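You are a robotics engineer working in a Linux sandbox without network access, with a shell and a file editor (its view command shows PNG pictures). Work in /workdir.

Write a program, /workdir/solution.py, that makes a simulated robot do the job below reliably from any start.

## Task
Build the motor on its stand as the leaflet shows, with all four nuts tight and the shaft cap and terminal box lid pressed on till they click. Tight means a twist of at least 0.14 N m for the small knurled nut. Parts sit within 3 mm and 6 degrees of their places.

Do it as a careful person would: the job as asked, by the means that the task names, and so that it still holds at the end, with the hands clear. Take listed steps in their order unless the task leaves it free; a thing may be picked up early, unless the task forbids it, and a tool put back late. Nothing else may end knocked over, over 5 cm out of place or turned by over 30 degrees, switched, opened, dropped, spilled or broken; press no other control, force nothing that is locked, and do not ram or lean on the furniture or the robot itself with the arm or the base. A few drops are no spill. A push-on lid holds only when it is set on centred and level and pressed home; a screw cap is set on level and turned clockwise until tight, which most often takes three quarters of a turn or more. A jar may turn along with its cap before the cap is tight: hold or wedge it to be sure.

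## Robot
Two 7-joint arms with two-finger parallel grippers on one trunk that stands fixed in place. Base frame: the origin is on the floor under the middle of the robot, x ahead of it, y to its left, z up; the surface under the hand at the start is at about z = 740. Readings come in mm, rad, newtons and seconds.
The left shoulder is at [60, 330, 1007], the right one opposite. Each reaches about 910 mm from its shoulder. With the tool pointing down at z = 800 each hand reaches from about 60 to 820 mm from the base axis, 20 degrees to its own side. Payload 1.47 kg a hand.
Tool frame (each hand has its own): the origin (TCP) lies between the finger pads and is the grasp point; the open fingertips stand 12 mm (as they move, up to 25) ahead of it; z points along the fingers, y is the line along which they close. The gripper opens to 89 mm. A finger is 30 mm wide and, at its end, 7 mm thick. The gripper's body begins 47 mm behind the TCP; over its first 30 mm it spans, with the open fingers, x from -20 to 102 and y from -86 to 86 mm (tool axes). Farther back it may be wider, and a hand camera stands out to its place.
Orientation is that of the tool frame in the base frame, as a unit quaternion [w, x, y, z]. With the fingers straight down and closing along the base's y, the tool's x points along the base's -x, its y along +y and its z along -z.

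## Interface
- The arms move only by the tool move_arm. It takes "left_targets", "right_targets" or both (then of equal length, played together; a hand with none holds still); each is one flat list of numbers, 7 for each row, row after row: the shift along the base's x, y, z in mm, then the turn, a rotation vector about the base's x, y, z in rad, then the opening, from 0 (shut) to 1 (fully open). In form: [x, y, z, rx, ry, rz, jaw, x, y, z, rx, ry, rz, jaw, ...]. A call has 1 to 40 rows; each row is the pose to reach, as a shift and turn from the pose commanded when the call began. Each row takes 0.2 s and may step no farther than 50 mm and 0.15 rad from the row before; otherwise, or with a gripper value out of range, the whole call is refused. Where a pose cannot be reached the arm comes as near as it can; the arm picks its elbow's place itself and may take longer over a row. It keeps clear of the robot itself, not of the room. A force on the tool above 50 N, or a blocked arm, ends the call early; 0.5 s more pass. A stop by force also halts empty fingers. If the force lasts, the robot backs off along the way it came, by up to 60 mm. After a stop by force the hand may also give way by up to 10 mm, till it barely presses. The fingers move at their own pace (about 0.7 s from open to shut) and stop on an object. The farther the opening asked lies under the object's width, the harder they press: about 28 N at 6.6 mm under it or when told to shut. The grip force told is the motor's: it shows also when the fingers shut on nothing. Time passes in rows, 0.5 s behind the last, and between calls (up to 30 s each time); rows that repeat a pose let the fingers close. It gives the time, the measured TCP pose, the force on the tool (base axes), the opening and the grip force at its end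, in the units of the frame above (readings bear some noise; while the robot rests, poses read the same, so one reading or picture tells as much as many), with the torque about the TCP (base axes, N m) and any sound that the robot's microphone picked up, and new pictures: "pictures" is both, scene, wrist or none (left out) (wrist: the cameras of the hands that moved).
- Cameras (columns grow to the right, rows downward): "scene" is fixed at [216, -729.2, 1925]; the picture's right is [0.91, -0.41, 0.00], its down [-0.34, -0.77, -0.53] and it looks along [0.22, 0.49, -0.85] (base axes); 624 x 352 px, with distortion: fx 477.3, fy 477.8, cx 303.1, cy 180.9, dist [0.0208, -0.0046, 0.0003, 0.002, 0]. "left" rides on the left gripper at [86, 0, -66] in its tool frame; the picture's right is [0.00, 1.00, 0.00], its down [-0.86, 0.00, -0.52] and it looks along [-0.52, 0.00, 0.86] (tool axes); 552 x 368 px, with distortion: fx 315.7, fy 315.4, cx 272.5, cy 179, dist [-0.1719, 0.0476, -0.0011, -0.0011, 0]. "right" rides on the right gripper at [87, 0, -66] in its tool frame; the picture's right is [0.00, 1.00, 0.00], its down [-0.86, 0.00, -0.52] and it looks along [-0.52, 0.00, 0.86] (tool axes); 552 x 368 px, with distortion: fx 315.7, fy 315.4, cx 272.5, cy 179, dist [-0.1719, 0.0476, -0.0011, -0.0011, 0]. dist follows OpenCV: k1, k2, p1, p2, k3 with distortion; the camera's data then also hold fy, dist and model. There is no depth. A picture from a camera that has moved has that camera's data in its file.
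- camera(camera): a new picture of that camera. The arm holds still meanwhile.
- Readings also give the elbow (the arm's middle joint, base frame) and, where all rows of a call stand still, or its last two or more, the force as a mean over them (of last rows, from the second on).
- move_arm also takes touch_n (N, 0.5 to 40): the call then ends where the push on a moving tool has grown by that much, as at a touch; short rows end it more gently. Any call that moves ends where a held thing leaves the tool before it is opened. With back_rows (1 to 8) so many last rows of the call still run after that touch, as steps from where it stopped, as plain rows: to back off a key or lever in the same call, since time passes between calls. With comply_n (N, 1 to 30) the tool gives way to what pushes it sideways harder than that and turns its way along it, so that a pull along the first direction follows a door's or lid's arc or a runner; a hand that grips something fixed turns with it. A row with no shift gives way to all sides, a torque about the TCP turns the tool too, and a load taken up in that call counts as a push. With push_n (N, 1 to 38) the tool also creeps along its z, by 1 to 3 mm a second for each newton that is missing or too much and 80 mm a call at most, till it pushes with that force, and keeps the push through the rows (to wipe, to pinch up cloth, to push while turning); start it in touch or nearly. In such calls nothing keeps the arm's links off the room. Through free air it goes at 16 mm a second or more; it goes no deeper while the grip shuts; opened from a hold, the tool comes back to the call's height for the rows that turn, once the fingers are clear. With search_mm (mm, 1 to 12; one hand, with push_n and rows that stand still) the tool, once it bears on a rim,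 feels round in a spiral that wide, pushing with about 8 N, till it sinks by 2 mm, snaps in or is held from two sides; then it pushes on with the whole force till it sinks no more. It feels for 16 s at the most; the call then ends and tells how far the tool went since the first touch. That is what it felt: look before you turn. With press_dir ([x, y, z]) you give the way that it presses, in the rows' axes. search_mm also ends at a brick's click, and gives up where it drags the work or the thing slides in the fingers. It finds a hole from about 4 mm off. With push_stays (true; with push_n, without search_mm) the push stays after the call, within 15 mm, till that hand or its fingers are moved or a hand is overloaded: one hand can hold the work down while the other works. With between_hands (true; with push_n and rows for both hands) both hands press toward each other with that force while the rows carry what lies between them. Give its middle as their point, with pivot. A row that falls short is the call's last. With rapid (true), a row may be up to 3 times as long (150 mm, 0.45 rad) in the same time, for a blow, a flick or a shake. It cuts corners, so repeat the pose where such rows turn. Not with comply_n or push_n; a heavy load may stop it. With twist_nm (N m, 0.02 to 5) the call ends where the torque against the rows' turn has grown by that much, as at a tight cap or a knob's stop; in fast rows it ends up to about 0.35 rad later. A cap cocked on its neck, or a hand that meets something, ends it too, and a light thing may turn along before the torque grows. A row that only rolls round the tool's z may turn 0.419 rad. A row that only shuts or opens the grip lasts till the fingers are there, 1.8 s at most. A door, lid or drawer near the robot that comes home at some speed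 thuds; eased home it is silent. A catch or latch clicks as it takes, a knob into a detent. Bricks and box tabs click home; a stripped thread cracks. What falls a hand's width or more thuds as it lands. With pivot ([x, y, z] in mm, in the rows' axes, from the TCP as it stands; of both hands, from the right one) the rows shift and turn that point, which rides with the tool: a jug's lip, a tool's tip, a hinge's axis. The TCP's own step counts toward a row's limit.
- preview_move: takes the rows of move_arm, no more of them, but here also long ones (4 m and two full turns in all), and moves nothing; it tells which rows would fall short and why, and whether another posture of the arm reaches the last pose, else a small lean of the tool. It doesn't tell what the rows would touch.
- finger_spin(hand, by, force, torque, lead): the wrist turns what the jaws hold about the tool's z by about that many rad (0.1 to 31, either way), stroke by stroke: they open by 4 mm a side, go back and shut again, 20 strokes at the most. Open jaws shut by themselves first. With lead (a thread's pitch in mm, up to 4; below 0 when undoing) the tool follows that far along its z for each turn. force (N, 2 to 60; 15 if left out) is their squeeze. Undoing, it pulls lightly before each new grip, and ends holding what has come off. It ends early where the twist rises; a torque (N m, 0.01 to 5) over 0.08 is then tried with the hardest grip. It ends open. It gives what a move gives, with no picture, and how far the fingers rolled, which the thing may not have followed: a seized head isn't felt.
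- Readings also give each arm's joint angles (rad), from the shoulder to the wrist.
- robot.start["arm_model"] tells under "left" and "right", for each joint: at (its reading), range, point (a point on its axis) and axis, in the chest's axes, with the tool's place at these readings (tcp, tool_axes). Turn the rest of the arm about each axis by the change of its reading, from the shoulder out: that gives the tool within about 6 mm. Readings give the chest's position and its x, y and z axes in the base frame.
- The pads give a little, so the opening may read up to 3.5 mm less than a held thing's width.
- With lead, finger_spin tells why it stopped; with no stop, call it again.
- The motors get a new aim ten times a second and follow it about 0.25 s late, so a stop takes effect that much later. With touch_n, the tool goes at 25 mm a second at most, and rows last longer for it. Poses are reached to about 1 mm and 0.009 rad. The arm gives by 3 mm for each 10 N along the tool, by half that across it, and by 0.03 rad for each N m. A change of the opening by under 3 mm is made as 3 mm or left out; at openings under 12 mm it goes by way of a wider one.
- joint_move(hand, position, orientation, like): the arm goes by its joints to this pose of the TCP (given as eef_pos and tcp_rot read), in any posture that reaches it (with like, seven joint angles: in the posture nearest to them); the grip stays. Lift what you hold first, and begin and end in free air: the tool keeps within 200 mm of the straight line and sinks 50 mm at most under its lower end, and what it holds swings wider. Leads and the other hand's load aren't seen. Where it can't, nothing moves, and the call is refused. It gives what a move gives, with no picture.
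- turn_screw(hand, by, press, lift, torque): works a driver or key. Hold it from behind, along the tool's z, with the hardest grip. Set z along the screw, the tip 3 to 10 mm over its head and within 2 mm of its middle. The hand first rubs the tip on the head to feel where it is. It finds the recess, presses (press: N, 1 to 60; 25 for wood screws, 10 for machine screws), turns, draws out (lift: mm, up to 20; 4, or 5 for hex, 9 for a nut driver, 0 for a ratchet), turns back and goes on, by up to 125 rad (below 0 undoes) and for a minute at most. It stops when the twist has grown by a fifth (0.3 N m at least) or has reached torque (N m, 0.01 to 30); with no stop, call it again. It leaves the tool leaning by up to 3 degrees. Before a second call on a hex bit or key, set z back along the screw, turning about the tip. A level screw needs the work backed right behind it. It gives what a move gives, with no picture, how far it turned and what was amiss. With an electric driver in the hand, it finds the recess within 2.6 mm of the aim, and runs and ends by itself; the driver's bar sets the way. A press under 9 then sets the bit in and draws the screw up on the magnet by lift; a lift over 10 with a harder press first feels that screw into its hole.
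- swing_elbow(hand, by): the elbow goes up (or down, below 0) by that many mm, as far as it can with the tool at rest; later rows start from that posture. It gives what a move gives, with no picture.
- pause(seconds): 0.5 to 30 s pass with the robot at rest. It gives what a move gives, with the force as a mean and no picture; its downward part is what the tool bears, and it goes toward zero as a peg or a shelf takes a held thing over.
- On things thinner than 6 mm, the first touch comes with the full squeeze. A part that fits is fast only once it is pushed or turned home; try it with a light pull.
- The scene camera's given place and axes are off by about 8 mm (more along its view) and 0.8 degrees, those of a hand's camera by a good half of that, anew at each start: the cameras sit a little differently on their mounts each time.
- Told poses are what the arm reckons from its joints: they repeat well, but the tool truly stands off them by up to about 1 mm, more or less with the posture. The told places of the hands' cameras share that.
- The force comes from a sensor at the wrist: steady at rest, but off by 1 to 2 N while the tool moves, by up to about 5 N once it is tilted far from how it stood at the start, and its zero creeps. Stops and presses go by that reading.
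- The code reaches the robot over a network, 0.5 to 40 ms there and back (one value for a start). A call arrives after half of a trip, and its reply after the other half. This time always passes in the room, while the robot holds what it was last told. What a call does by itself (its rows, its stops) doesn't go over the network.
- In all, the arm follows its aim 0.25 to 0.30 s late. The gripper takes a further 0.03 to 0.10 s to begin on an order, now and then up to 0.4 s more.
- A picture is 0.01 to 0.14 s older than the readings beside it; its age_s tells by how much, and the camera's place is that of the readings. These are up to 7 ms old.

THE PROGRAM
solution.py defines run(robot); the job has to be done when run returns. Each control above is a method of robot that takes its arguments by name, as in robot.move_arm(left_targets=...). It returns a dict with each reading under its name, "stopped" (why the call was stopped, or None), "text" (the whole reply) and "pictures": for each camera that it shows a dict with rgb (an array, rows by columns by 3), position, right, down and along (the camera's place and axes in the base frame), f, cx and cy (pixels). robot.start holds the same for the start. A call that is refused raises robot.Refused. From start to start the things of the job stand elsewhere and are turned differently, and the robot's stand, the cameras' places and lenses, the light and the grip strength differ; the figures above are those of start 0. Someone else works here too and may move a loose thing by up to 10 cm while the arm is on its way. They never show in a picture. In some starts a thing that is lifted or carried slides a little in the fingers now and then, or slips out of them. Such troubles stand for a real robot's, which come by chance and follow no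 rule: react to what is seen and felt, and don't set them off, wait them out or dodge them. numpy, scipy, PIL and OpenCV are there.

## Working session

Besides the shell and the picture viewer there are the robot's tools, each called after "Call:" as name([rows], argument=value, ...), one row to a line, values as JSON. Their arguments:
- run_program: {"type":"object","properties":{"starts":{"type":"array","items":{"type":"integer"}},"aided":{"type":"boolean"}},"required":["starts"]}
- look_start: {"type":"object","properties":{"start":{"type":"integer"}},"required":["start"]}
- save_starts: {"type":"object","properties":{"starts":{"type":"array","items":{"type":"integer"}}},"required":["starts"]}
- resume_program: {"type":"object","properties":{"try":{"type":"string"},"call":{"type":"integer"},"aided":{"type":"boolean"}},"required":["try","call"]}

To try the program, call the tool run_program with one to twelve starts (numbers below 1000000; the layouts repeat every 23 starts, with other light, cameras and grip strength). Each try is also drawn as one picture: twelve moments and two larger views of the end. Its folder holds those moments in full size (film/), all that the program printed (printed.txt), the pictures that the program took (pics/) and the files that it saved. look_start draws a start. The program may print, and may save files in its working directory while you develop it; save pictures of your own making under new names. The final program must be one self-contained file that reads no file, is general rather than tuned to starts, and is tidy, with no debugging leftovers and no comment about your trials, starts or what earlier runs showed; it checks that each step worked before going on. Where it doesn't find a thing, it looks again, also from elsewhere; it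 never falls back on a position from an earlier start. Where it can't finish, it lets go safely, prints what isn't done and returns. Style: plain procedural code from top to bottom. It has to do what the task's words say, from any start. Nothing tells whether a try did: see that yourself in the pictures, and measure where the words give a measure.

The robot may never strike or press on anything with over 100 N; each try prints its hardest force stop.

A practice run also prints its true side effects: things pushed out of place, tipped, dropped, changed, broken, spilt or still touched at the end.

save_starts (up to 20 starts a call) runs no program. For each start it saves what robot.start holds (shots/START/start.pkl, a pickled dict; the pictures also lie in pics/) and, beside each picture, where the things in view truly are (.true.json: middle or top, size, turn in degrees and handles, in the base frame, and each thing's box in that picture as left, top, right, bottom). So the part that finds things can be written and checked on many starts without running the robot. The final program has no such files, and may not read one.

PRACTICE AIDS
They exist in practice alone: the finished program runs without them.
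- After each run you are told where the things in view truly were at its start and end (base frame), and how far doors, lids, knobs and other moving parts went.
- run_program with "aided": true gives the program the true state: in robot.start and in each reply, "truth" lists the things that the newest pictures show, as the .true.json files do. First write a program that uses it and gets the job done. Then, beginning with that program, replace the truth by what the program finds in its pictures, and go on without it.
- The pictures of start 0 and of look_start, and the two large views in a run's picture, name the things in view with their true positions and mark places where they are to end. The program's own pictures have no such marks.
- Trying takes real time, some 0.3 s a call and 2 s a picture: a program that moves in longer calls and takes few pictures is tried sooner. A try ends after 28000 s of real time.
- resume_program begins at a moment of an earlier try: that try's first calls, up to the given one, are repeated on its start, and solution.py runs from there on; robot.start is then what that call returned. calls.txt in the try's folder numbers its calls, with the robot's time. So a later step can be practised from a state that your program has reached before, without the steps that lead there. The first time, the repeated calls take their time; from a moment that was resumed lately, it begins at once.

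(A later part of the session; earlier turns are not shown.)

```bash
cd /workdir; cat > tmp/util.py <<'E'
import pickle,numpy as np,cv2,json
from PIL import Image
def KD(p):
    return np.array([[p['f'],0,p['cx']],[0,p['fy'],p['cy']],[0,0,1.]]),np.array(p['dist'],float)
def Rc(p): return np.array([p['right'],p['down'],p['along']],float)
def ray(p,uv):
    K,D=KD(p); n=cv2.undistortPoints(np.array(uv,float).reshape(-1,1,2),K,D).reshape(-1,2)
    d=np.c_[n,np.ones(len(n))]@Rc(p); return d/np.linalg.norm(d,axis=1,keepdims=True)
def onz(p,uv,z):
    d=ray(p,uv); o=np.array(p['position']); return o+d*((z-o[2])/d[:,2:3])
def proj(p,X):
    K,D=KD(p); c=(np.array(X,float).reshape(-1,3)-p['position'])@Rc(p).T
    return cv2.projectPoints(c,np.zeros(3),np.zeros(3),K,D)[0].reshape(-1,2)
def load(path):
    p=json.load(open(path[:-4]+'.json')); p['rgb']=np.array(Image.open(path).convert('RGB')); return p
def start(s): return pickle.load(open(f'/workdir/shots/{s}/start.pkl','rb'))
def tri(ps,uvs):
    A=np.zeros((3,3));b=np.zeros(3)
    for p,uv in zip(ps,uvs):
        d=ray(p,uv)[0];M=np.eye(3)-np.outer(d,d);A+=M;b+=M@np.array(p['position'])
    return np.linalg.solve(A,b)
E
cd tmp; python3 - <<'E'
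from util import *
p=start(10)['pictures']['scene']
print(onz(p,[[238,829-704],[385,792-704]],742))
print(onz(p,[[207,714-704]],940))
p=start(7)['pictures']['scene']
print(onz(p,[[765-624,250],[888-624,157]],742))
for z in [900,920,940,960,980]: print(onz(p,[[679-624,108],[833-624,50]],z))
for s in [0,23,46,1,24]:
    T={}
    for c in ['scene','left','right']:
        for t in json.load(open(f'/workdir/shots/{s}/pics/000_{c}.true.json'))['things']:
            T[(t['name'],tuple(t['centre']))]=t
    print(s,len(T),'; '.join(f"{k[0].split()[-1]} {int(k[1][0])},{int(k[1][1])}"+(f" y{t['yaw']:.0f} z{t['foot_top_z'][0]}" if 'stand' in k[0] else '') for k,t in T.items()))
    d=start(s); print(d['pictures']['scene']['position'], d['left_eef_pos'],{k:v for k,v in d['pictures']['left'].items() if k!='rgb'})
E
```

```text
[[ 691.61957159   82.55125831  742.        ]
 [ 717.70232326 -337.27499336  742.        ]]
[[907.63930205  94.52868737 940.        ]]
[[ 864.02795213  178.75558817  742.        ]
 [ 868.05323403 -251.32669416  742.        ]]
[[1259.37507484   34.09024308  900.        ]
 [1246.28215083 -506.35373661  900.        ]]
[[1213.63032015   60.82658593  920.        ]
 [1201.11608891 -455.73036703  920.        ]]
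[[1167.88556546   87.56292878  940.        ]
 [1155.950027   -405.10699746  940.        ]]
[[1122.14081077  114.29927162  960.        ]
 [1110.78396508 -354.48362789  960.        ]]
[[1076.39605608  141.03561447  980.        ]
 [1065.61790317 -303.86025831  980.        ]]
0 16 stand 532,-7 y-86 z740.0; washer 364,53; bearing 665,-63; stator 585,172; rotor 628,298; spacer 621,440; bearing 424,223; shield 387,-159; seal 366,-253; fan 555,-246; capacitor 414,-61; nut 528,-384; nut 702,-213; nut 411,-386; nut 350,-398; cap 459,-155
[ 216.  -729.2 1925. ] [428.5, 174.6, 1052.1] {'position': array([ 341.3,  174.1, 1118.3]), 'right': array([-0.0012,  1.    ,  0.0016]), 'down': array([8.553e-01, 1.000e-04, 5.181e-01]), 'along': array([ 0.5181,  0.002 , -0.8553]), 'f': 315.7, 'cx': 272.5, 'cy': 179.0, 'fy': 315.4, 'dist': array([-0.1719,  0.0476, -0.0011, -0.0011,  0.    ]), 'model': 'radial', 'age_s': 0.106}
23 16 stand 532,-7 y-86 z740.0; washer 364,53; bearing 665,-63; stator 585,172; rotor 628,298; spacer 621,440; bearing 424,223; shield 387,-159; seal 366,-253; fan 555,-246; capacitor 414,-61; nut 528,-384; nut 702,-213; nut 411,-386; nut 350,-398; cap 459,-155
[ 270.9   27.  1828.7] [437.8, 149.7, 1059.6] {'position': array([ 351.3,  150.2, 1125.9]), 'right': array([-6.e-04,  1.e+00,  9.e-04]), 'down': array([8.555e-01, 1.000e-04, 5.178e-01]), 'along': array([ 0.5178,  0.0011, -0.8555]), 'f': 315.7, 'cx': 272.5, 'cy': 179.0, 'fy': 315.4, 'dist': array([-0.1719,  0.0476, -0.0011, -0.0011,  0.    ]), 'model': 'radial', 'age_s': 0.033}
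46 16 stand 532,-7 y-86 z740.0; washer 364,53; bearing 665,-63; stator 585,172; rotor 628,298; spacer 621,440; bearing 424,223; shield 387,-159; seal 366,-253; fan 555,-246; capacitor 414,-61; nut 528,-384; nut 702,-213; nut 411,-386; nut 350,-398; cap 459,-155
[ 350.  -727.3 1460.6] [369.1, 130.4, 1085.1] {'position': array([ 282.7,  130.9, 1151.5]), 'right': array([ 1.2e-03,  1.0e+00, -6.0e-04]), 'down': array([ 8.558e-01, -8.000e-04,  5.172e-01]), 'along': array([ 0.5172, -0.0011, -0.8558]), 'f': 315.7, 'cx': 272.5, 'cy': 179.0, 'fy': 315.4, 'dist': array([-0.1719,  0.0476, -0.0011, -0.0011,  0.    ]), 'model': 'radial', 'age_s': 0.037}
1 16 stand 604,60 y-177 z740.0; washer 409,127; bearing 526,325; stator 492,508; rotor 612,339; spacer 699,164; bearing 783,339; shield 603,-141; seal 389,8; fan 758,-171; capacitor 665,235; nut 509,-301; nut 387,-238; nut 724,-316; nut 444,-174; cap 386,-106
[ 300.9  142.5 1894.3] [422.4, 189.4, 1043.9] {'position': array([ 336. ,  188.3, 1110.4]), 'right': array([-0.0028,  1.    , -0.0032]), 'down': array([0.8562, 0.0041, 0.5166]), 'along': array([ 0.5166, -0.0013, -0.8562]), 'f': 315.7, 'cx': 272.5, 'cy': 179.0, 'fy': 315.4, 'dist': array([-0.1719,  0.0476, -0.0011, -0.0011,  0.    ]), 'model': 'radial', 'age_s': 0.098}
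24 16 stand 604,60 y-177 z740.0; washer 409,127; bearing 526,325; stator 492,508; rotor 612,339; spacer 699,164; bearing 783,339; shield 603,-142; seal 389,8; fan 758,-171; capacitor 665,235; nut 509,-301; nut 387,-239; nut 724,-316; nut 444,-174; cap 386,-106
[ 225.4  914.8 1431.2] [461.3, 270.2, 1010.1] {'position': array([ 374.5,  269.5, 1075.2]), 'right': array([-0.0023,  1.    , -0.0011]), 'down': array([0.8538, 0.0025, 0.5205]), 'along': array([ 5.205e-01,  3.000e-04, -8.538e-01]), 'f': 315.7, 'cx': 272.5, 'cy': 179.0, 'fy': 315.4, 'dist': array([-0.1719,  0.0476, -0.0011, -0.0011,  0.    ]), 'model': 'radial', 'age_s': 0.03}
```

```bash
cd /workdir; cat > tmp/base.py <<'E'
import numpy as np, cv2, pickle
from scipy.spatial.transform import Rotation as Rot
DOWN=np.diag([-1.,1,-1])
S={}
def q2R(q): return Rot.from_quat([q[1],q[2],q[3],q[0]]).as_matrix()
def Rz(a): return Rot.from_euler('z',a,degrees=True).as_matrix()
def Ry(a): return Rot.from_euler('y',a,degrees=True).as_matrix()
def Rx(a): return Rot.from_euler('x',a,degrees=True).as_matrix()
def init(robot):
    S['robot']=robot; S['r']=robot.start
    for h in ('left','right'):
        S[h]=dict(p=np.array(robot.start[h+'_eef_pos'],float),R=q2R(robot.start[h+'_tcp_rot']),j=min(1,robot.start[h+'_finger_gap']/88.8))
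def go(h,p=None,R=None,j=None,step=45,pics='none',hold=1,**kw):
    c=S[h]; p=c['p'] if p is None else np.array(p,float); R=c['R'] if R is None else R; j=c['j'] if j is None else j
    d=p-c['p']; rv=Rot.from_matrix(R@c['R'].T).as_rotvec()
    n=int(max(1,np.ceil(np.linalg.norm(d)/step),np.ceil(np.linalg.norm(rv)/0.14)))
    rows=[]
    for i in list(range(1,n+1))+[n]*hold: rows+=list(d*i/n)+list(rv*i/n)+[j]
    r=S['robot'].move_arm(**{h+'_targets':[float(x) for x in rows]},pictures=pics,**kw)
    c.update(p=p,R=R,j=j); S['r']=r
    e=np.array(r[h+'_eef_pos'])-p
    if r['stopped'] or np.linalg.norm(e)>3: print('go',h,p.round(1),'err',e.round(1),r['stopped'])
    return r
CAMP=np.array([86.5,0,-66]); CAMA=np.array([-0.518,0,0.855])
def look(h,target,dist,yaw=0,pitch=0,**kw):
    R=Rz(yaw)@Ry(-pitch)@DOWN
    p=np.array(target,float)-R@(CAMP+CAMA*dist)
    return go(h,p,R,pics='wrist',**kw)
E
cat tmp/base.py > solution.py; cat >> solution.py <<'E'
def run(robot):
    init(robot)
    go('left',[400,350,1100])
    r=look('right',[770,-125,850],330,pitch=25)
    print(r['text'])
    for y in (-260,-125,10):
        r=look('right',[790,y,900],230,pitch=25)
        r=look('right',[740,y,810],230,pitch=15)
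    robot.camera(camera='scene')
E
```

```text
(no output)
```

Call:
run_program(starts=[10], aided=true)

```text
start 10: the program ran to its end; ended at 12 s after 9 calls; force stops 0; side effects: none; picture: runs/004_start10/film.png
truly, at the start (base frame, mm): motor flange stand middle [479.0, -13.0, 798.0], turned -91.0 degrees; preload washer middle [311.0, 98.0, 759.0], turned -81.0 degrees; ball bearing middle [341.0, 280.0, 744.0], turned -140.0 degrees; fan motor stator middle [468.0, 342.0, 762.0], turned -82.0 degrees; cage rotor middle [521.0, 184.0, 822.0], turned -110.0 degrees; brass spacer middle [318.0, 186.0, 744.0], turned -53.0 degrees; ball bearing middle [378.0, 203.0, 744.0], turned -46.0 degrees; rear end shield middle [331.0, -19.0, 757.0], turned -28.0 degrees; shaft seal middle [414.0, -262.0, 744.0], turned 68.0 degrees; cooling fan middle [587.0, -203.0, 752.0], turned -108.0 degrees; run capacitor middle [661.0, 280.0, 771.0], turned -110.0 degrees; small knurled nut middle [619.0, 39.0, 750.0], turned 8.0 degrees; small knurled nut middle [442.0, -316.0, 750.0], turned -29.0 degrees; small knurled nut middle [547.0, -317.0, 750.0], turned 54.0 degrees; small knurled nut middle [372.0, -198.0, 750.0], turned -138.0 degrees; shaft cap middle [559.0, -420.0, 747.0], turned -39.0 degrees
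truly, at the end (base frame, mm): motor flange stand middle [479.0, -13.0, 798.0], turned -91.0 degrees; preload washer middle [311.0, 98.0, 759.0], turned -81.0 degrees; ball bearing middle [341.0, 280.0, 744.0], turned -140.0 degrees; fan motor stator middle [468.0, 342.0, 762.0], turned -82.0 degrees; cage rotor middle [521.0, 184.0, 822.0], turned -110.0 degrees; brass spacer middle [318.0, 186.0, 744.0], turned -53.0 degrees; ball bearing middle [378.0, 203.0, 744.0], turned -46.0 degrees; rear end shield middle [331.0, -19.0, 757.0], turned -28.0 degrees; shaft seal middle [414.0, -262.0, 744.0], turned 68.0 degrees; cooling fan middle [587.0, -203.0, 752.0], turned -108.0 degrees; run capacitor middle [661.0, 280.0, 771.0], turned -110.0 degrees; small knurled nut middle [619.0, 39.0, 750.0], turned 8.0 degrees; small knurled nut middle [442.0, -316.0, 750.0], turned -29.0 degrees; small knurled nut middle [372.0, -198.0, 750.0], turned -138.0 degrees; terminal box lid middle [602.0, -62.0, 748.0], turned -75.0 degrees; leaflet middle [805.0, -115.0, 873.0], turned -86.0 degrees
time_s: 4.1
left_eef_pos: [399.7, 350.7, 1100.2]
left_tcp_rot: [0.001, -0.001, 1.0, 0.0]
left_force: [-0.1, 0.1, 0.1]
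left_ft_torque: [-0.02, -0.01, 0.0]
left_finger_gap: 88.8
left_gripper_force: 0.1
left_joint angles: [0.7, -0.565, -0.541, 2.087, -0.279, 1.552, -2.906]
left_elbow: [-14.2, 427.0, 1278.1]
right_eef_pos: [601.8, -124.5, 1009.7]
right_tcp_rot: [0.217, 0.0, 0.976, -0.002]
right_force: [-0.3, 0.1, 0.2]
right_ft_torque: [-0.01, -0.04, 0.0]
right_finger_gap: 88.8
right_gripper_force: 0.2
right_joint angles: [1.367, 0.131, -0.993, 1.979, -0.096, 0.689, -2.679]
right_elbow: [116.8, -273.9, 1294.1]
right joints allow a turn about the tool's z of: [6.283, -0.349]
chest position: [-0.0, -0.2, 1007.1]
chest axes: [[1.0, 0.0001, 0.0], [-0.0001, 1.0, 0.0], [0.0, 0.0, 1.0]]
```

```bash
cd /workdir; ls runs/004_start10 runs/004_start10/pics; cat runs/004_start10/calls.txt | cut -c1-300; cat > tmp/sheet.py <<'E'
import sys,cv2,numpy as np,os
# sheet.py out cols scale files...
out,cols,sc=sys.argv[1],int(sys.argv[2]),float(sys.argv[3])
ims=[]
for f in sys.argv[4:]:
    im=cv2.imread(f)
    if 'scene' not in f and os.environ.get('ROT','1')=='1': im=im[::-1,::-1].copy()
    im=cv2.resize(im,(int(552*sc),int(368*sc)),interpolation=cv2.INTER_CUBIC if sc>1 else cv2.INTER_AREA)
    cv2.putText(im,os.path.basename(f)[:-4],(3,14),0,0.5,(0,255,255),1)
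    ims.append(im)
while len(ims)%cols: ims.append(np.zeros_like(ims[0]))
cv2.imwrite(out,np.vstack([np.hstack(ims[i:i+cols]) for i in range(0,len(ims),cols)]))
E
python3 tmp/sheet.py tmp/a.png 1 2.5 runs/004_start10/pics/002_right.png
```

```text
runs/004_start10:
calls.txt
film
film.png
pics
printed.txt
solution.py

runs/004_start10/pics:
000_left.json
000_left.png
000_right.json
000_right.png
000_scene.json
000_scene.png
002_right.json
002_right.png
003_right.json
003_right.png
005_right.json
005_right.png
006_right.json
006_right.png
007_right.json
007_right.png
008_right.json
008_right.png
010_right.json
010_right.png
011_scene.json
011_scene.png
1 2.1 s move_arm
2 4.1 s move_arm
3 5.8 s move_arm
4 6.9 s move_arm
5 8.5 s move_arm
6 9.6 s move_arm
7 11.2 s move_arm
8 12.3 s move_arm
9 12.3 s camera
```

View /workdir/runs/004_start10/film.png

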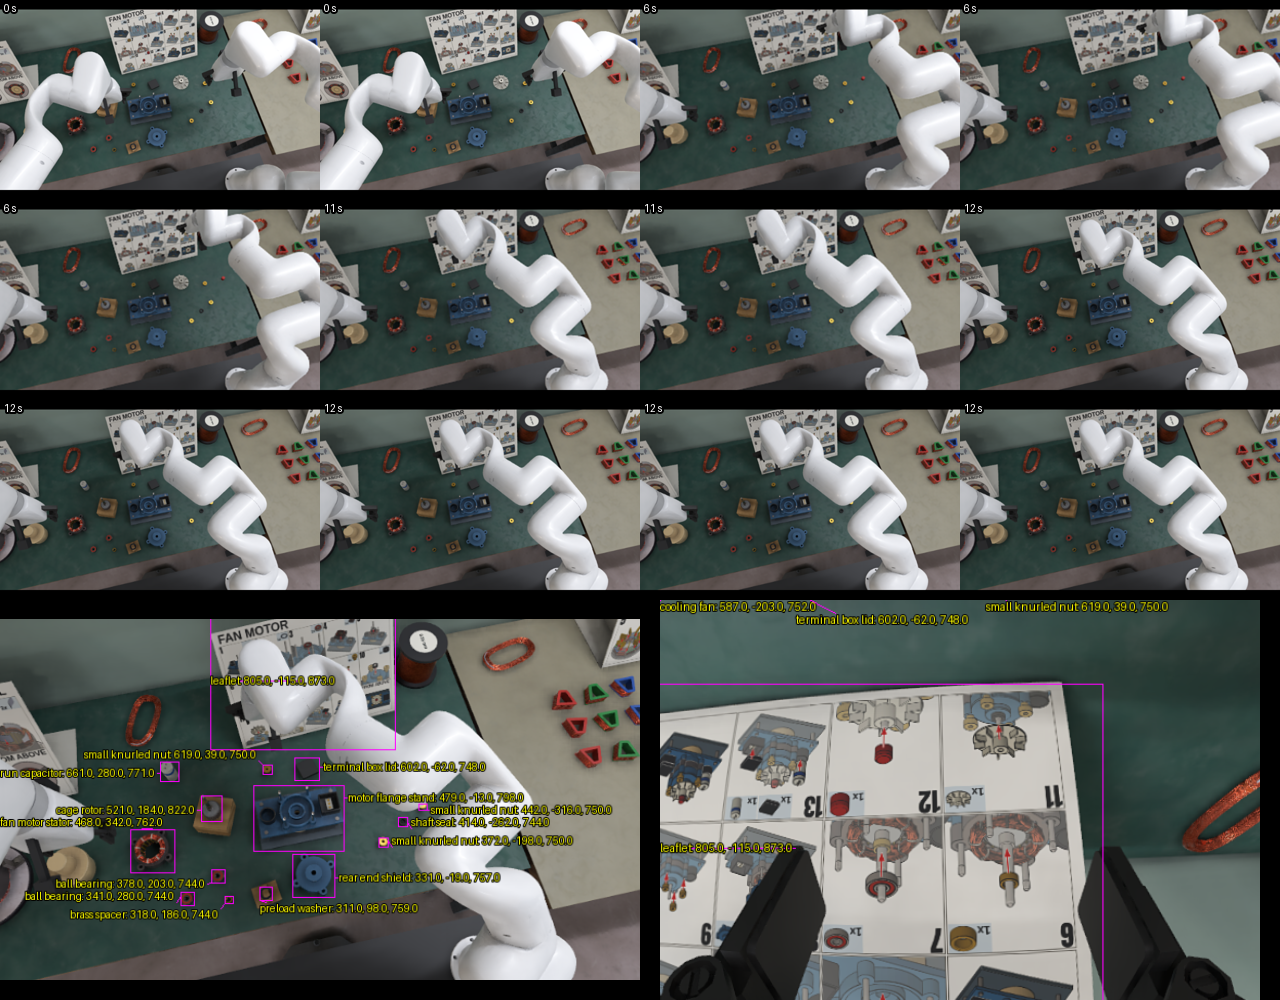

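```bash
cd /workdir; P=runs/004_start10/pics; python3 tmp/sheet.py tmp/a.png 1 2.5 $P/002_right.png;  python3 tmp/sheet.py tmp/b.png 2 1.5 $P/008_right.png $P/006_right.png $P/010_right.png $P/007_right.png $P/003_right.png $P/005_right.png
```

```text
(no output)
```

View /workdir/tmp/a.png

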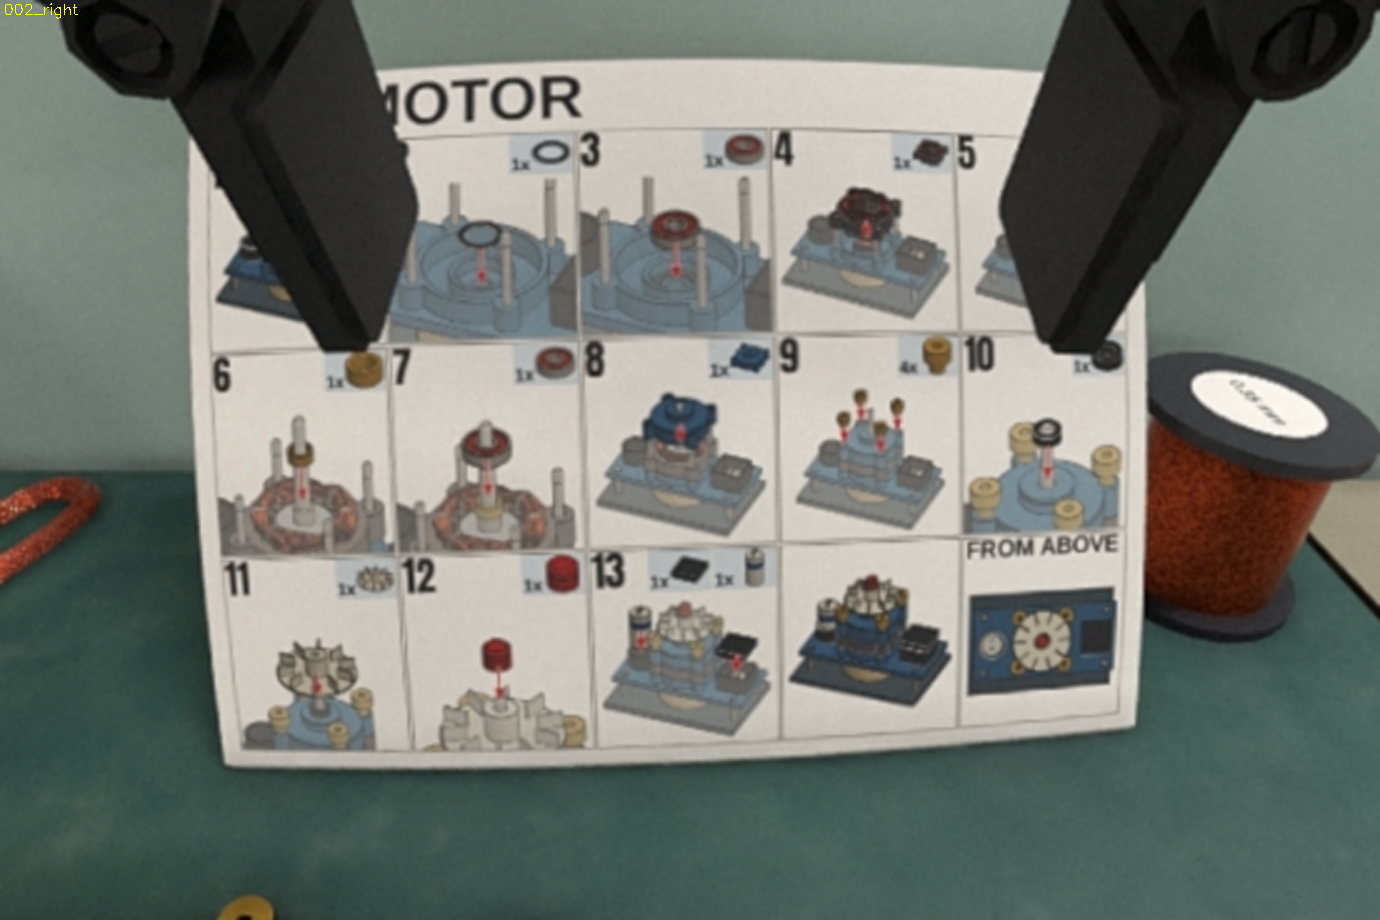

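View /workdir/tmp/b.png

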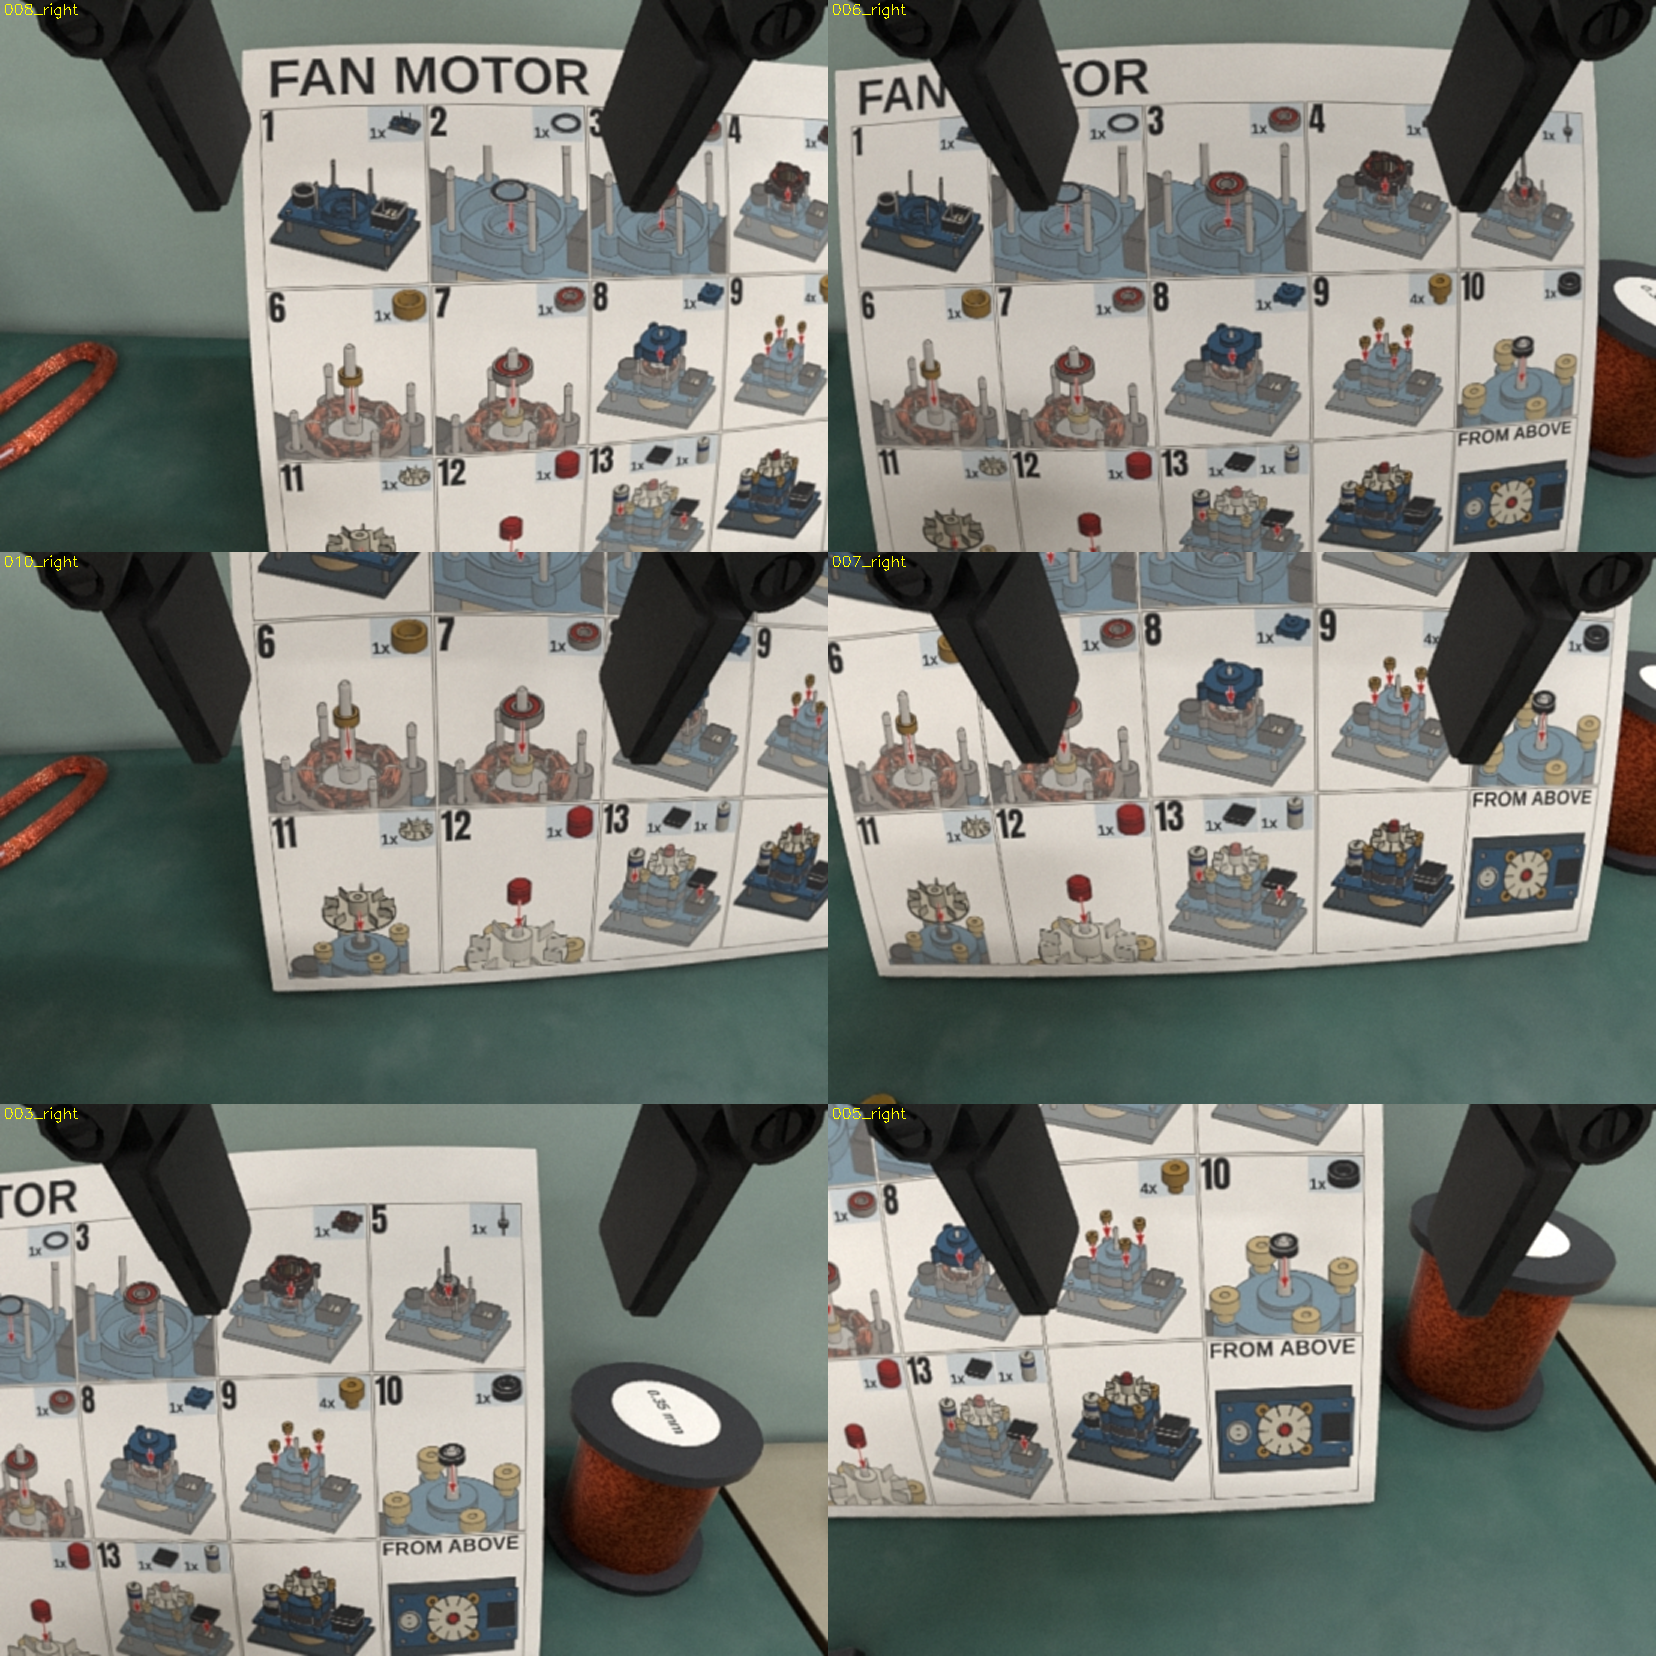

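```bash
cd /workdir; cat tmp/base.py > solution.py; cat >> solution.py <<'E'
import os
LOG=[]
def shot(tag,h,*a,**k):
    r=look(h,*a,**k)
    LOG.append(dict(tag=tag,h=h,pic=r['pictures'][h],p=r[h+'_eef_pos'],q=r[h+'_tcp_rot'],j=r[h+'_joint angles'],truth=r.get('truth')))
    return r
def up(h,z=1000):
    p=S[h]['p'].copy(); p[2]=z; go(h,p)
def run(robot):
    init(robot)
    print(os.getcwd(),os.listdir('.'),os.path.exists('/workdir/tmp'),os.cpu_count())
    print(robot.start['truth'])
    go('left',[400,400,1100])
    C=[479,-13,800]
    for yaw,pitch,d in [(0,-31,260),(0,-31,190),(0,0,220),(45,0,220),(90,0,220),(135,0,220),(180,0,220),(90,25,230),(45,25,230),(0,25,230),(0,10,230)]:
        shot('stand','right',C,d,yaw,pitch)
    for n,P in [('shield',[331,-19,760]),('seal',[414,-262,744]),('fan',[587,-203,752]),('nut',[442,-316,750]),('cap',[559,-420,747]),('lid',[602,-62,748])]:
        up('right')
        R=Rz(90)@DOWN
        go('right',[P[0],P[1],1000],R)
        if n in('shield','lid'):
            shot(n,'right',P,190,90,-31);shot(n,'right',P,190,90,0)
        else:
            shot(n,'right',P,150,90,-31);shot(n,'right',P,160,90,15)
    up('right',1050); go('right',[400,-400,1100],DOWN)
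    for n,P in [('washer',[311,98,759]),('bearing',[341,280,744]),('stator',[468,342,762]),('spacer',[318,186,744]),('capac',[661,280,771]),('rotor',[521,184,822])]:
        up('left')
        go('left',[P[0],P[1],1000],Rz(-90)@DOWN)
        d=dict(stator=180,rotor=230,capac=180).get(n,150)
        shot(n,'left',P,d,-90,-31);shot(n,'left',P,d+10,-90,12)
    pickle.dump(LOG,open('log.pkl','wb'))
E
```

```text
(no output)
```

Call:
run_program(starts=[10], aided=true)

```text
start 10: the program ran to its end; ended at 108 s after 62 calls; force stops 0; side effects: none; picture: runs/005_start10/film.png
truly, at the start (base frame, mm): motor flange stand middle [479.0, -13.0, 798.0], turned -91.0 degrees; preload washer middle [311.0, 98.0, 759.0], turned -81.0 degrees; ball bearing middle [341.0, 280.0, 744.0], turned -140.0 degrees; fan motor stator middle [468.0, 342.0, 762.0], turned -82.0 degrees; cage rotor middle [521.0, 184.0, 822.0], turned -110.0 degrees; brass spacer middle [318.0, 186.0, 744.0], turned -53.0 degrees; ball bearing middle [378.0, 203.0, 744.0], turned -46.0 degrees; rear end shield middle [331.0, -19.0, 757.0], turned -28.0 degrees; shaft seal middle [414.0, -262.0, 744.0], turned 68.0 degrees; cooling fan middle [587.0, -203.0, 752.0], turned -108.0 degrees; run capacitor middle [661.0, 280.0, 771.0], turned -110.0 degrees; small knurled nut middle [619.0, 39.0, 750.0], turned 8.0 degrees; small knurled nut middle [442.0, -316.0, 750.0], turned -29.0 degrees; small knurled nut middle [547.0, -317.0, 750.0], turned 54.0 degrees; small knurled nut middle [372.0, -198.0, 750.0], turned -138.0 degrees; shaft cap middle [559.0, -420.0, 747.0], turned -39.0 degrees
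truly, at the end (base frame, mm): motor flange stand middle [479.0, -13.0, 798.0], turned -91.0 degrees; preload washer middle [311.0, 98.0, 759.0], turned -81.0 degrees; fan motor stator middle [468.0, 342.0, 762.0], turned -82.0 degrees; cage rotor middle [521.0, 184.0, 822.0], turned -110.0 degrees; brass spacer middle [318.0, 186.0, 744.0], turned -53.0 degrees; ball bearing middle [378.0, 203.0, 744.0], turned -46.0 degrees; rear end shield middle [331.0, -19.0, 757.0], turned -28.0 degrees; shaft seal middle [414.0, -262.0, 744.0], turned 68.0 degrees; cooling fan middle [587.0, -203.0, 752.0], turned -108.0 degrees; run capacitor middle [661.0, 280.0, 771.0], turned -110.0 degrees; small knurled nut middle [619.0, 39.0, 750.0], turned 8.0 degrees; small knurled nut middle [442.0, -316.0, 750.0], turned -29.0 degrees; small knurled nut middle [547.0, -317.0, 750.0], turned 54.0 degrees; small knurled nut middle [372.0, -198.0, 750.0], turned -137.0 degrees; shaft cap middle [559.0, -420.0, 747.0], turned -39.0 degrees; terminal box lid middle [602.0, -62.0, 748.0], turned -75.0 degrees
6.6  -0.9] None
go right [ 414. -262. 1000.] err [-33.7 -26.4  -0.6] None
go right [ 414.  -222.4  792.8] err [-33.5 -27.5  -0.9] None
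go right [ 414.  -276.8  813.3] err [-33.5 -26.6  -1.5] None
go right [ 414.  -276.8 1000. ] err [-34.3 -26.2  -0.7] None
go right [ 587. -203. 1000.] err [-33.5 -26.3  -0.9] None
go right [ 587.  -163.4  800.8] err [-34.1 -26.5  -1.7] None
go right [ 587.  -217.8  821.3] err [-33.8 -26.7  -0.9] None
go right [ 587.  -217.8 1000. ] err [-33.6 -26.5  -1.1] None
go right [ 442. -316. 1000.] err [-33.9 -27.   -1.5] None
go right [ 442.  -276.4  798.8] err [-33.2 -26.5  -0.9] None
go right [ 442.  -330.8  819.3] err [-34.3 -26.6  -0.9] None
go right [ 442.  -330.8 1000. ] err [-33.6 -26.7  -1.2] None
go right [ 559. -420. 1000.] err [-33.9 -26.8  -1.1] None
go right [ 559.  -380.4  795.8] err [-33.9 -26.5  -1.4] None
go right [ 559.  -434.8  816.3] err [-34.2 -27.2  -1.7] None
go right [ 559.  -434.8 1000. ] err [-33.8 -25.9  -1.3] None
go right [ 602.  -62. 1000.] err [-33.6 -26.   -1.2] None
go right [602.  -22.5 836.8] err [-34.2 -26.6  -1.1] None
go right [602.  -73.9 844.4] err [-33.2 -26.8  -1.4] None
go right [ 602.   -73.9 1050. ] err [-34.3 -25.9  -1.1] None
go right [ 400. -400. 1100.] err [-34.1 -26.8  -1.9] None
go left [311.  109.2 829. ] err [-1.4 -5.1 -0.1] None
go left [ 311.   109.2 1000. ] err [-1.6 -5.2 -0.8] None
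go left [ 341.  280. 1000.] err [-1.6 -5.1 -1.3] None
go left [341.  240.4 792.8] err [-1.8 -4.8 -1.4] None
go left [341.  291.2 814. ] err [ -2.3 -48.3 -19.5] None
go left [ 341.   291.2 1000. ] err [ -3.1 -49.2 -19.4] None
go left [ 468.  342. 1000.] err [-82.7 -81.  -20. ] None
go left [468.  302.5 840.8] err [-83.6 -80.6 -20.2] None
go left [468.  373.7 853.9] err [ -84.2 -120.   -26.8] None
go left [ 468.   373.7 1000. ] err [ -84.4 -121.   -26.8] None
go left [ 318.  186. 1000.] err [-52.8 -81.5 -27.4] None
go left [318.  146.4 792.8] err [-51.7 -42.1 178.6] None
go left [318.  197.2 814. ] err [-51.7 -41.6 179.3] None
go left [ 318.   197.2 1000. ] err [-52.3 -41.8 179.5] None
go left [ 661.  280. 1000.] err [-287.6  -99.5  178.7] None
go left [661.  240.5 849.8] err [-287.6  -99.2  178.6] None
go left [661.  311.7 862.9] err [-287.9  -98.3  179.1] None
go left [ 661.   311.7 1000. ] err [-288.8  -99.   179.2] None
go left [ 521.  184. 1000.] err [-287.9  -99.5  178.7] None
go left [521.  144.7 950.8] err [-288.2  -88.   190.7] None
go left [521.  249.9 950.3] err [-288.2  -87.2  191. ] None
```

```bash
cd /workdir; ls runs/005_start10; head -c 600 runs/005_start10/printed.txt; echo; sed -n 3,14p runs/005_start10/printed.txt; python3 - <<'E'
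import pickle,numpy as np,cv2
from scipy.spatial.transform import Rotation as Rot
L=pickle.load(open('runs/005_start10/log.pkl','rb'))
import os; os.makedirs('tmp/c5',exist_ok=True)
for i,l in enumerate(L):
    q=l['q'];R=Rot.from_quat([q[1],q[2],q[3],q[0]]).as_matrix()
    print(i,l['tag'],l['p'],np.degrees(np.arctan2(-R[1,0],-R[0,0])).round(),l['j'])
    cv2.imwrite(f'tmp/c5/{i:02d}{l["tag"]}.png',l['pic']['rgb'][:,:,::-1])
E
python3 tmp/sheet.py tmp/a.png 2 1.5 tmp/c5/0[0-3]*
```

```text
calls.txt
film
film.png
log.pkl
pics
printed.txt
solution.py
/workdir/runs/005_start10 ['.link', 'solution.py', 'printed.txt', 'pics'] True 2
[{'name': 'motor flange stand', 'centre': [479.0, -13.0, 798.0], 'size': [204.0, 130.0, 117.0], 'yaw': -91.0, 'tilt': 0, 'foot_top_z': [740.0, 857.0]}, {'name': 'preload washer', 'centre': [311.0, 98.0, 759.0], 'size': [29.0, 28.0, 2.0], 'yaw': -81.0, 'tilt': 0, 'foot_top_z': [758.0, 760.0]}, {'name': 'ball bearing', 'centre': [341.0, 280.0, 744.0], 'size': [30.0, 30.0, 9.0], 'yaw': -140.0, 'tilt': 0, 'foot_top_z': [740.0, 749.0]}, {'name': 'fan motor stator', 'centre': [468.0, 342.0, 762.0], 'size': [82.0, 82.0, 
go right [479.  -40.5 922.1] err [-5.7  0.7 -1.2] None
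go right [498.4 -32.4 922.1] err [-25.5  -7.1  -1.2] None
go right [506.5 -13.  922.1] err [-33.6 -26.4  -1.2] None
go right [479.  -97.8 904.6] err [-34.  -27.   -0.8] None
go right [419.  -73.  904.6] err [-34.2 -26.4  -1.2] None
go right [394.2 -13.  904.6] err [-33.4 -26.2  -0.9] None
go right [424.2 -13.  923. ] err [-33.9 -26.6  -1.6] None
go right [ 424.2  -13.  1000. ] err [-34.1 -26.4  -0.6] None
go right [ 331.  -19. 1000.] err [-34.1 -26.8  -1.7] None
go right [331.   20.5 848.8] err [-33.4 -26.6  -1.7] None
go right [331.  -30.9 856.4] err [-33.5 -26.3  -1.1] None
go right [ 331.   -30.9 1000. ] err [-34.2 -26.6  -0.9] None
0 stand [518.2, -12.8, 958.4] -0.0 [0.81, 0.918, -0.747, 0.848, 0.726, 2.053, -2.831]
1 stand [518.6, -12.9, 888.9] -0.0 [0.887, 0.948, -0.771, 1.038, 0.737, 1.89, -2.906]
2 stand [451.0, -13.0, 922.2] -0.0 [1.777, 0.391, -1.213, 1.965, 0.415, 1.075, -2.759]
3 stand [459.5, -32.5, 922.0] 45.0 [-0.414, 0.304, 1.138, 1.998, -0.323, 1.037, -3.053]
4 stand [473.3, -39.8, 920.9] 78.0 [-0.328, 1.798, 2.169, 1.862, -1.642, 2.201, -3.06]
5 stand [472.9, -39.5, 920.9] 78.0 [-0.326, 1.796, 2.168, 1.862, -1.641, 2.201, -3.06]
6 stand [472.9, -39.4, 920.9] 78.0 [-0.326, 1.796, 2.168, 1.862, -1.641, 2.201, -3.06]
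7 stand [445.0, -124.8, 903.8] -11.0 [-1.11, 1.712, 1.878, 2.33, -1.314, 1.478, -1.698]
8 stand [384.8, -99.4, 903.4] -56.0 [-1.148, 1.567, 1.92, 2.653, -1.552, 1.403, -0.616]
9 stand [360.8, -39.2, 903.7] -101.0 [-0.693, 1.211, 1.922, 2.484, -1.506, 1.604, 0.485]
10 stand [390.3, -39.6, 921.4] -102.0 [-0.665, 1.265, 1.906, 2.241, -1.299, 1.639, 0.269]
11 shield [297.6, -6.1, 847.1] -10.0 [-0.047, 1.323, 1.637, 1.897, -1.154, 2.072, -1.038]
12 shield [297.5, -57.2, 855.4] -12.0 [-0.668, 1.585, 1.868, 2.459, -1.347, 1.765, -1.121]
13 seal [380.5, -249.9, 791.9] -11.0 [-0.883, 1.679, 1.705, 2.417, -1.567, 2.278, -1.408]
14 seal [380.5, -303.4, 811.8] -12.0 [-1.77, 1.766, 1.693, 2.632, -1.389, 1.602, -2.061]
15 fan [552.9, -189.9, 799.1] -10.0 [-0.454, 1.127, 1.309, 1.742, -1.365, 1.763, -1.756]
16 fan [553.2, -244.5, 820.4] -11.0 [-1.164, 1.408, 1.578, 2.033, -1.241, 1.307, -2.1]
17 nut [408.8, -302.9, 797.9] -10.0 [-1.086, 0.976, 1.55, 2.438, -1.332, 1.635, -1.646]
18 nut [407.7, -357.4, 818.4] -12.0 [-1.845, 1.445, 1.667, 2.525, -1.215, 1.351, -2.274]
19 cap [525.1, -406.9, 794.4] -10.0 [-1.117, 1.021, 1.382, 2.133, -1.503, 1.574, -1.984]
20 cap [524.8, -462.0, 814.6] -12.0 [-1.585, 1.375, 1.559, 1.998, -1.148, 1.375, -2.56]
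21 lid [567.8, -49.1, 835.7] -10.0 [0.099, 1.068, 1.037, 1.234, -1.138, 1.791, -1.829]
22 lid [568.8, -100.7, 843.1] -12.0 [-0.578, 1.018, 1.346, 1.765, -1.045, 1.278, -1.89]
23 washer [311.3, 58.8, 807.8] -90.0 [2.913, -1.134, -1.655, 2.096, -1.107, 1.819, -2.916]
24 washer [309.6, 104.1, 828.9] -90.0 [2.201, -2.009, -1.307, 2.649, -1.581, 1.934, -3.063]
25 bearing [339.2, 235.6, 791.4] -89.0 [2.358, -1.667, -1.457, 2.454, -1.471, 2.328, -3.004]
26 bearing [338.7, 242.9, 794.5] -89.0 [2.286, -1.948, -1.358, 2.522, -1.592, 2.508, -3.058]
27 stator [384.4, 221.9, 820.6] -88.0 [2.803, -1.613, -1.585, 1.993, -1.419, 2.7, -2.916]
28 stator [383.8, 253.7, 827.1] -89.0 [2.508, -1.815, -1.344, 2.267, -1.564, 2.69, -3.061]
29 spacer [266.3, 104.3, 971.4] -89.0 [3.06, -0.85, -1.573, 1.902, -0.688, 2.292, -2.902]
30 spacer [266.3, 155.6, 993.3] -89.0 [2.351, -1.342, -0.864, 2.365, -0.838, 2.054, -2.915]
31 capac [373.4, 141.3, 1028.4] -88.0 [2.953, -1.262, -1.176, 1.702, -1.061, 2.705, -2.955]
32 capac [373.1, 213.4, 1042.0] -89.0 [2.529, -1.7, -0.632, 2.091, -1.105, 2.492, -3.063]
33 rotor [232.8, 56.7, 1141.5] -89.0 [3.065, -0.562, -1.384, 1.492, -0.513, 2.412, -3.061]
34 rotor [232.8, 162.7, 1141.3] -89.0 [2.395, -1.307, -0.506, 2.105, -0.641, 2.133, -2.857]
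```

View /workdir/tmp/a.png

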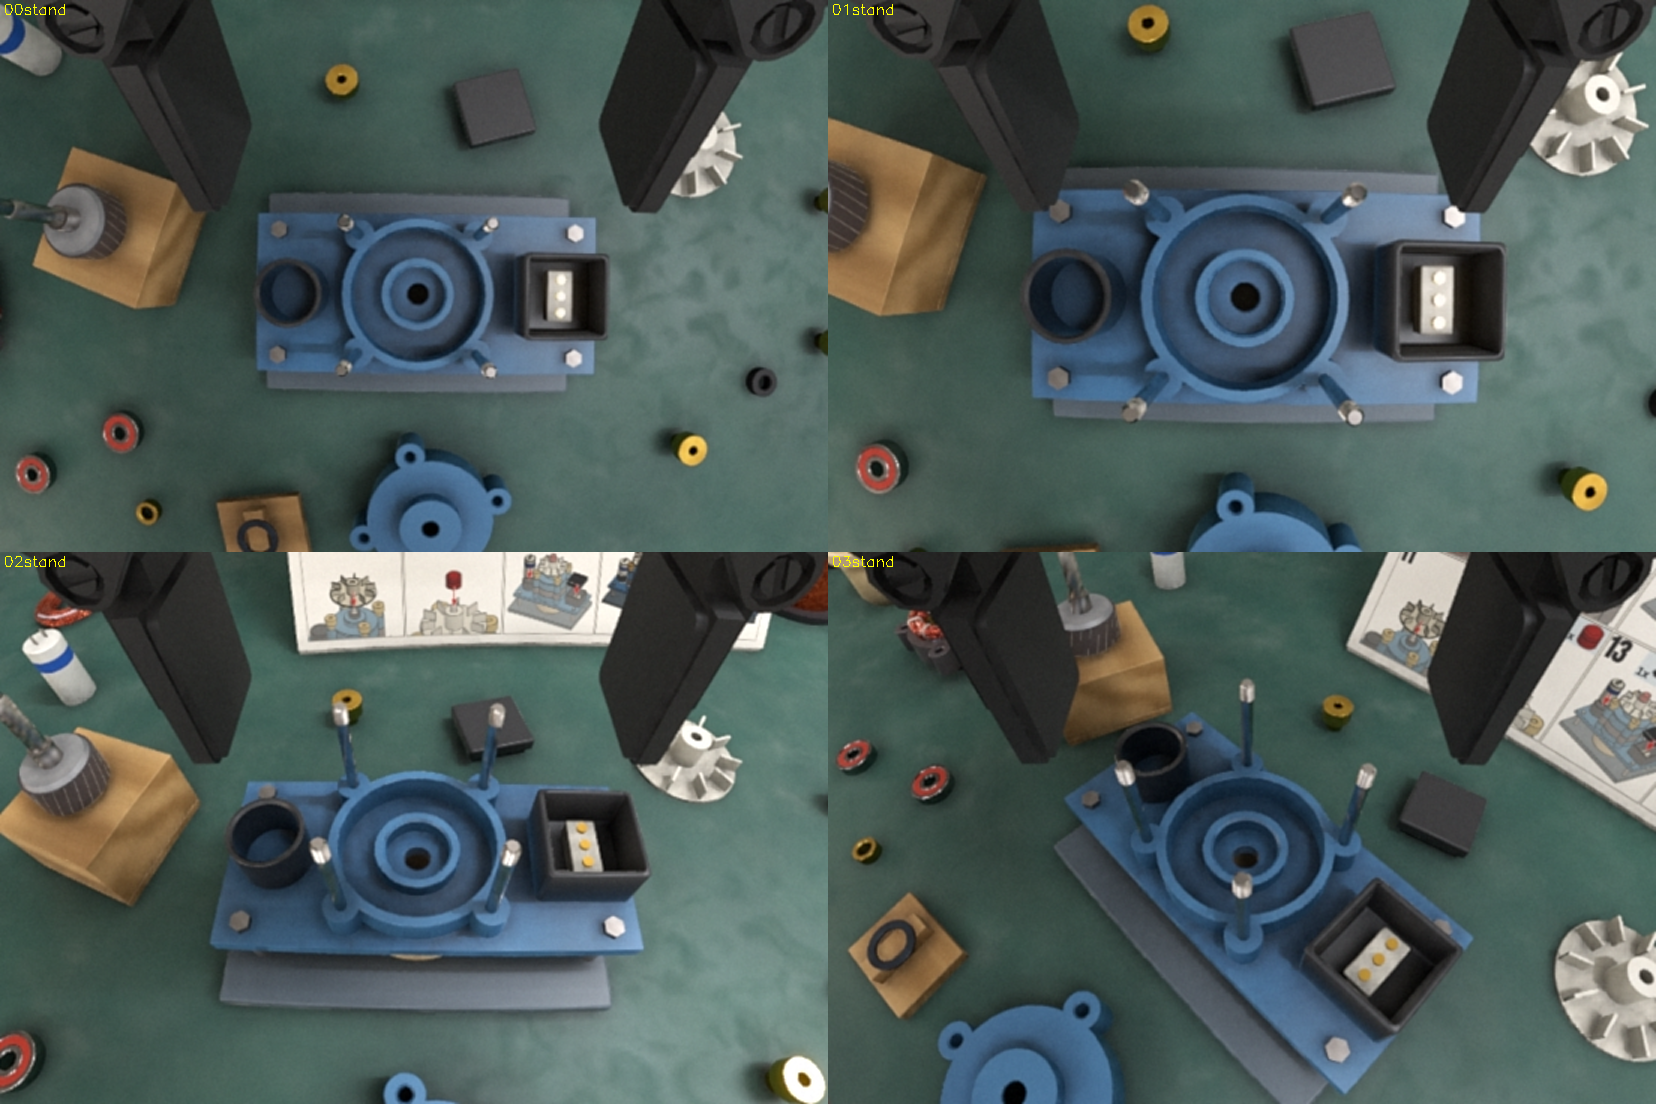

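```bash
cd /workdir; python3 tmp/sheet.py tmp/a.png 2 1.5 tmp/c5/0[789]* tmp/c5/1[012]* ; python3 tmp/sheet.py tmp/b.png 3 1 tmp/c5/1[3-9]* tmp/c5/2[0-4]*
```

```text
(no output)
```

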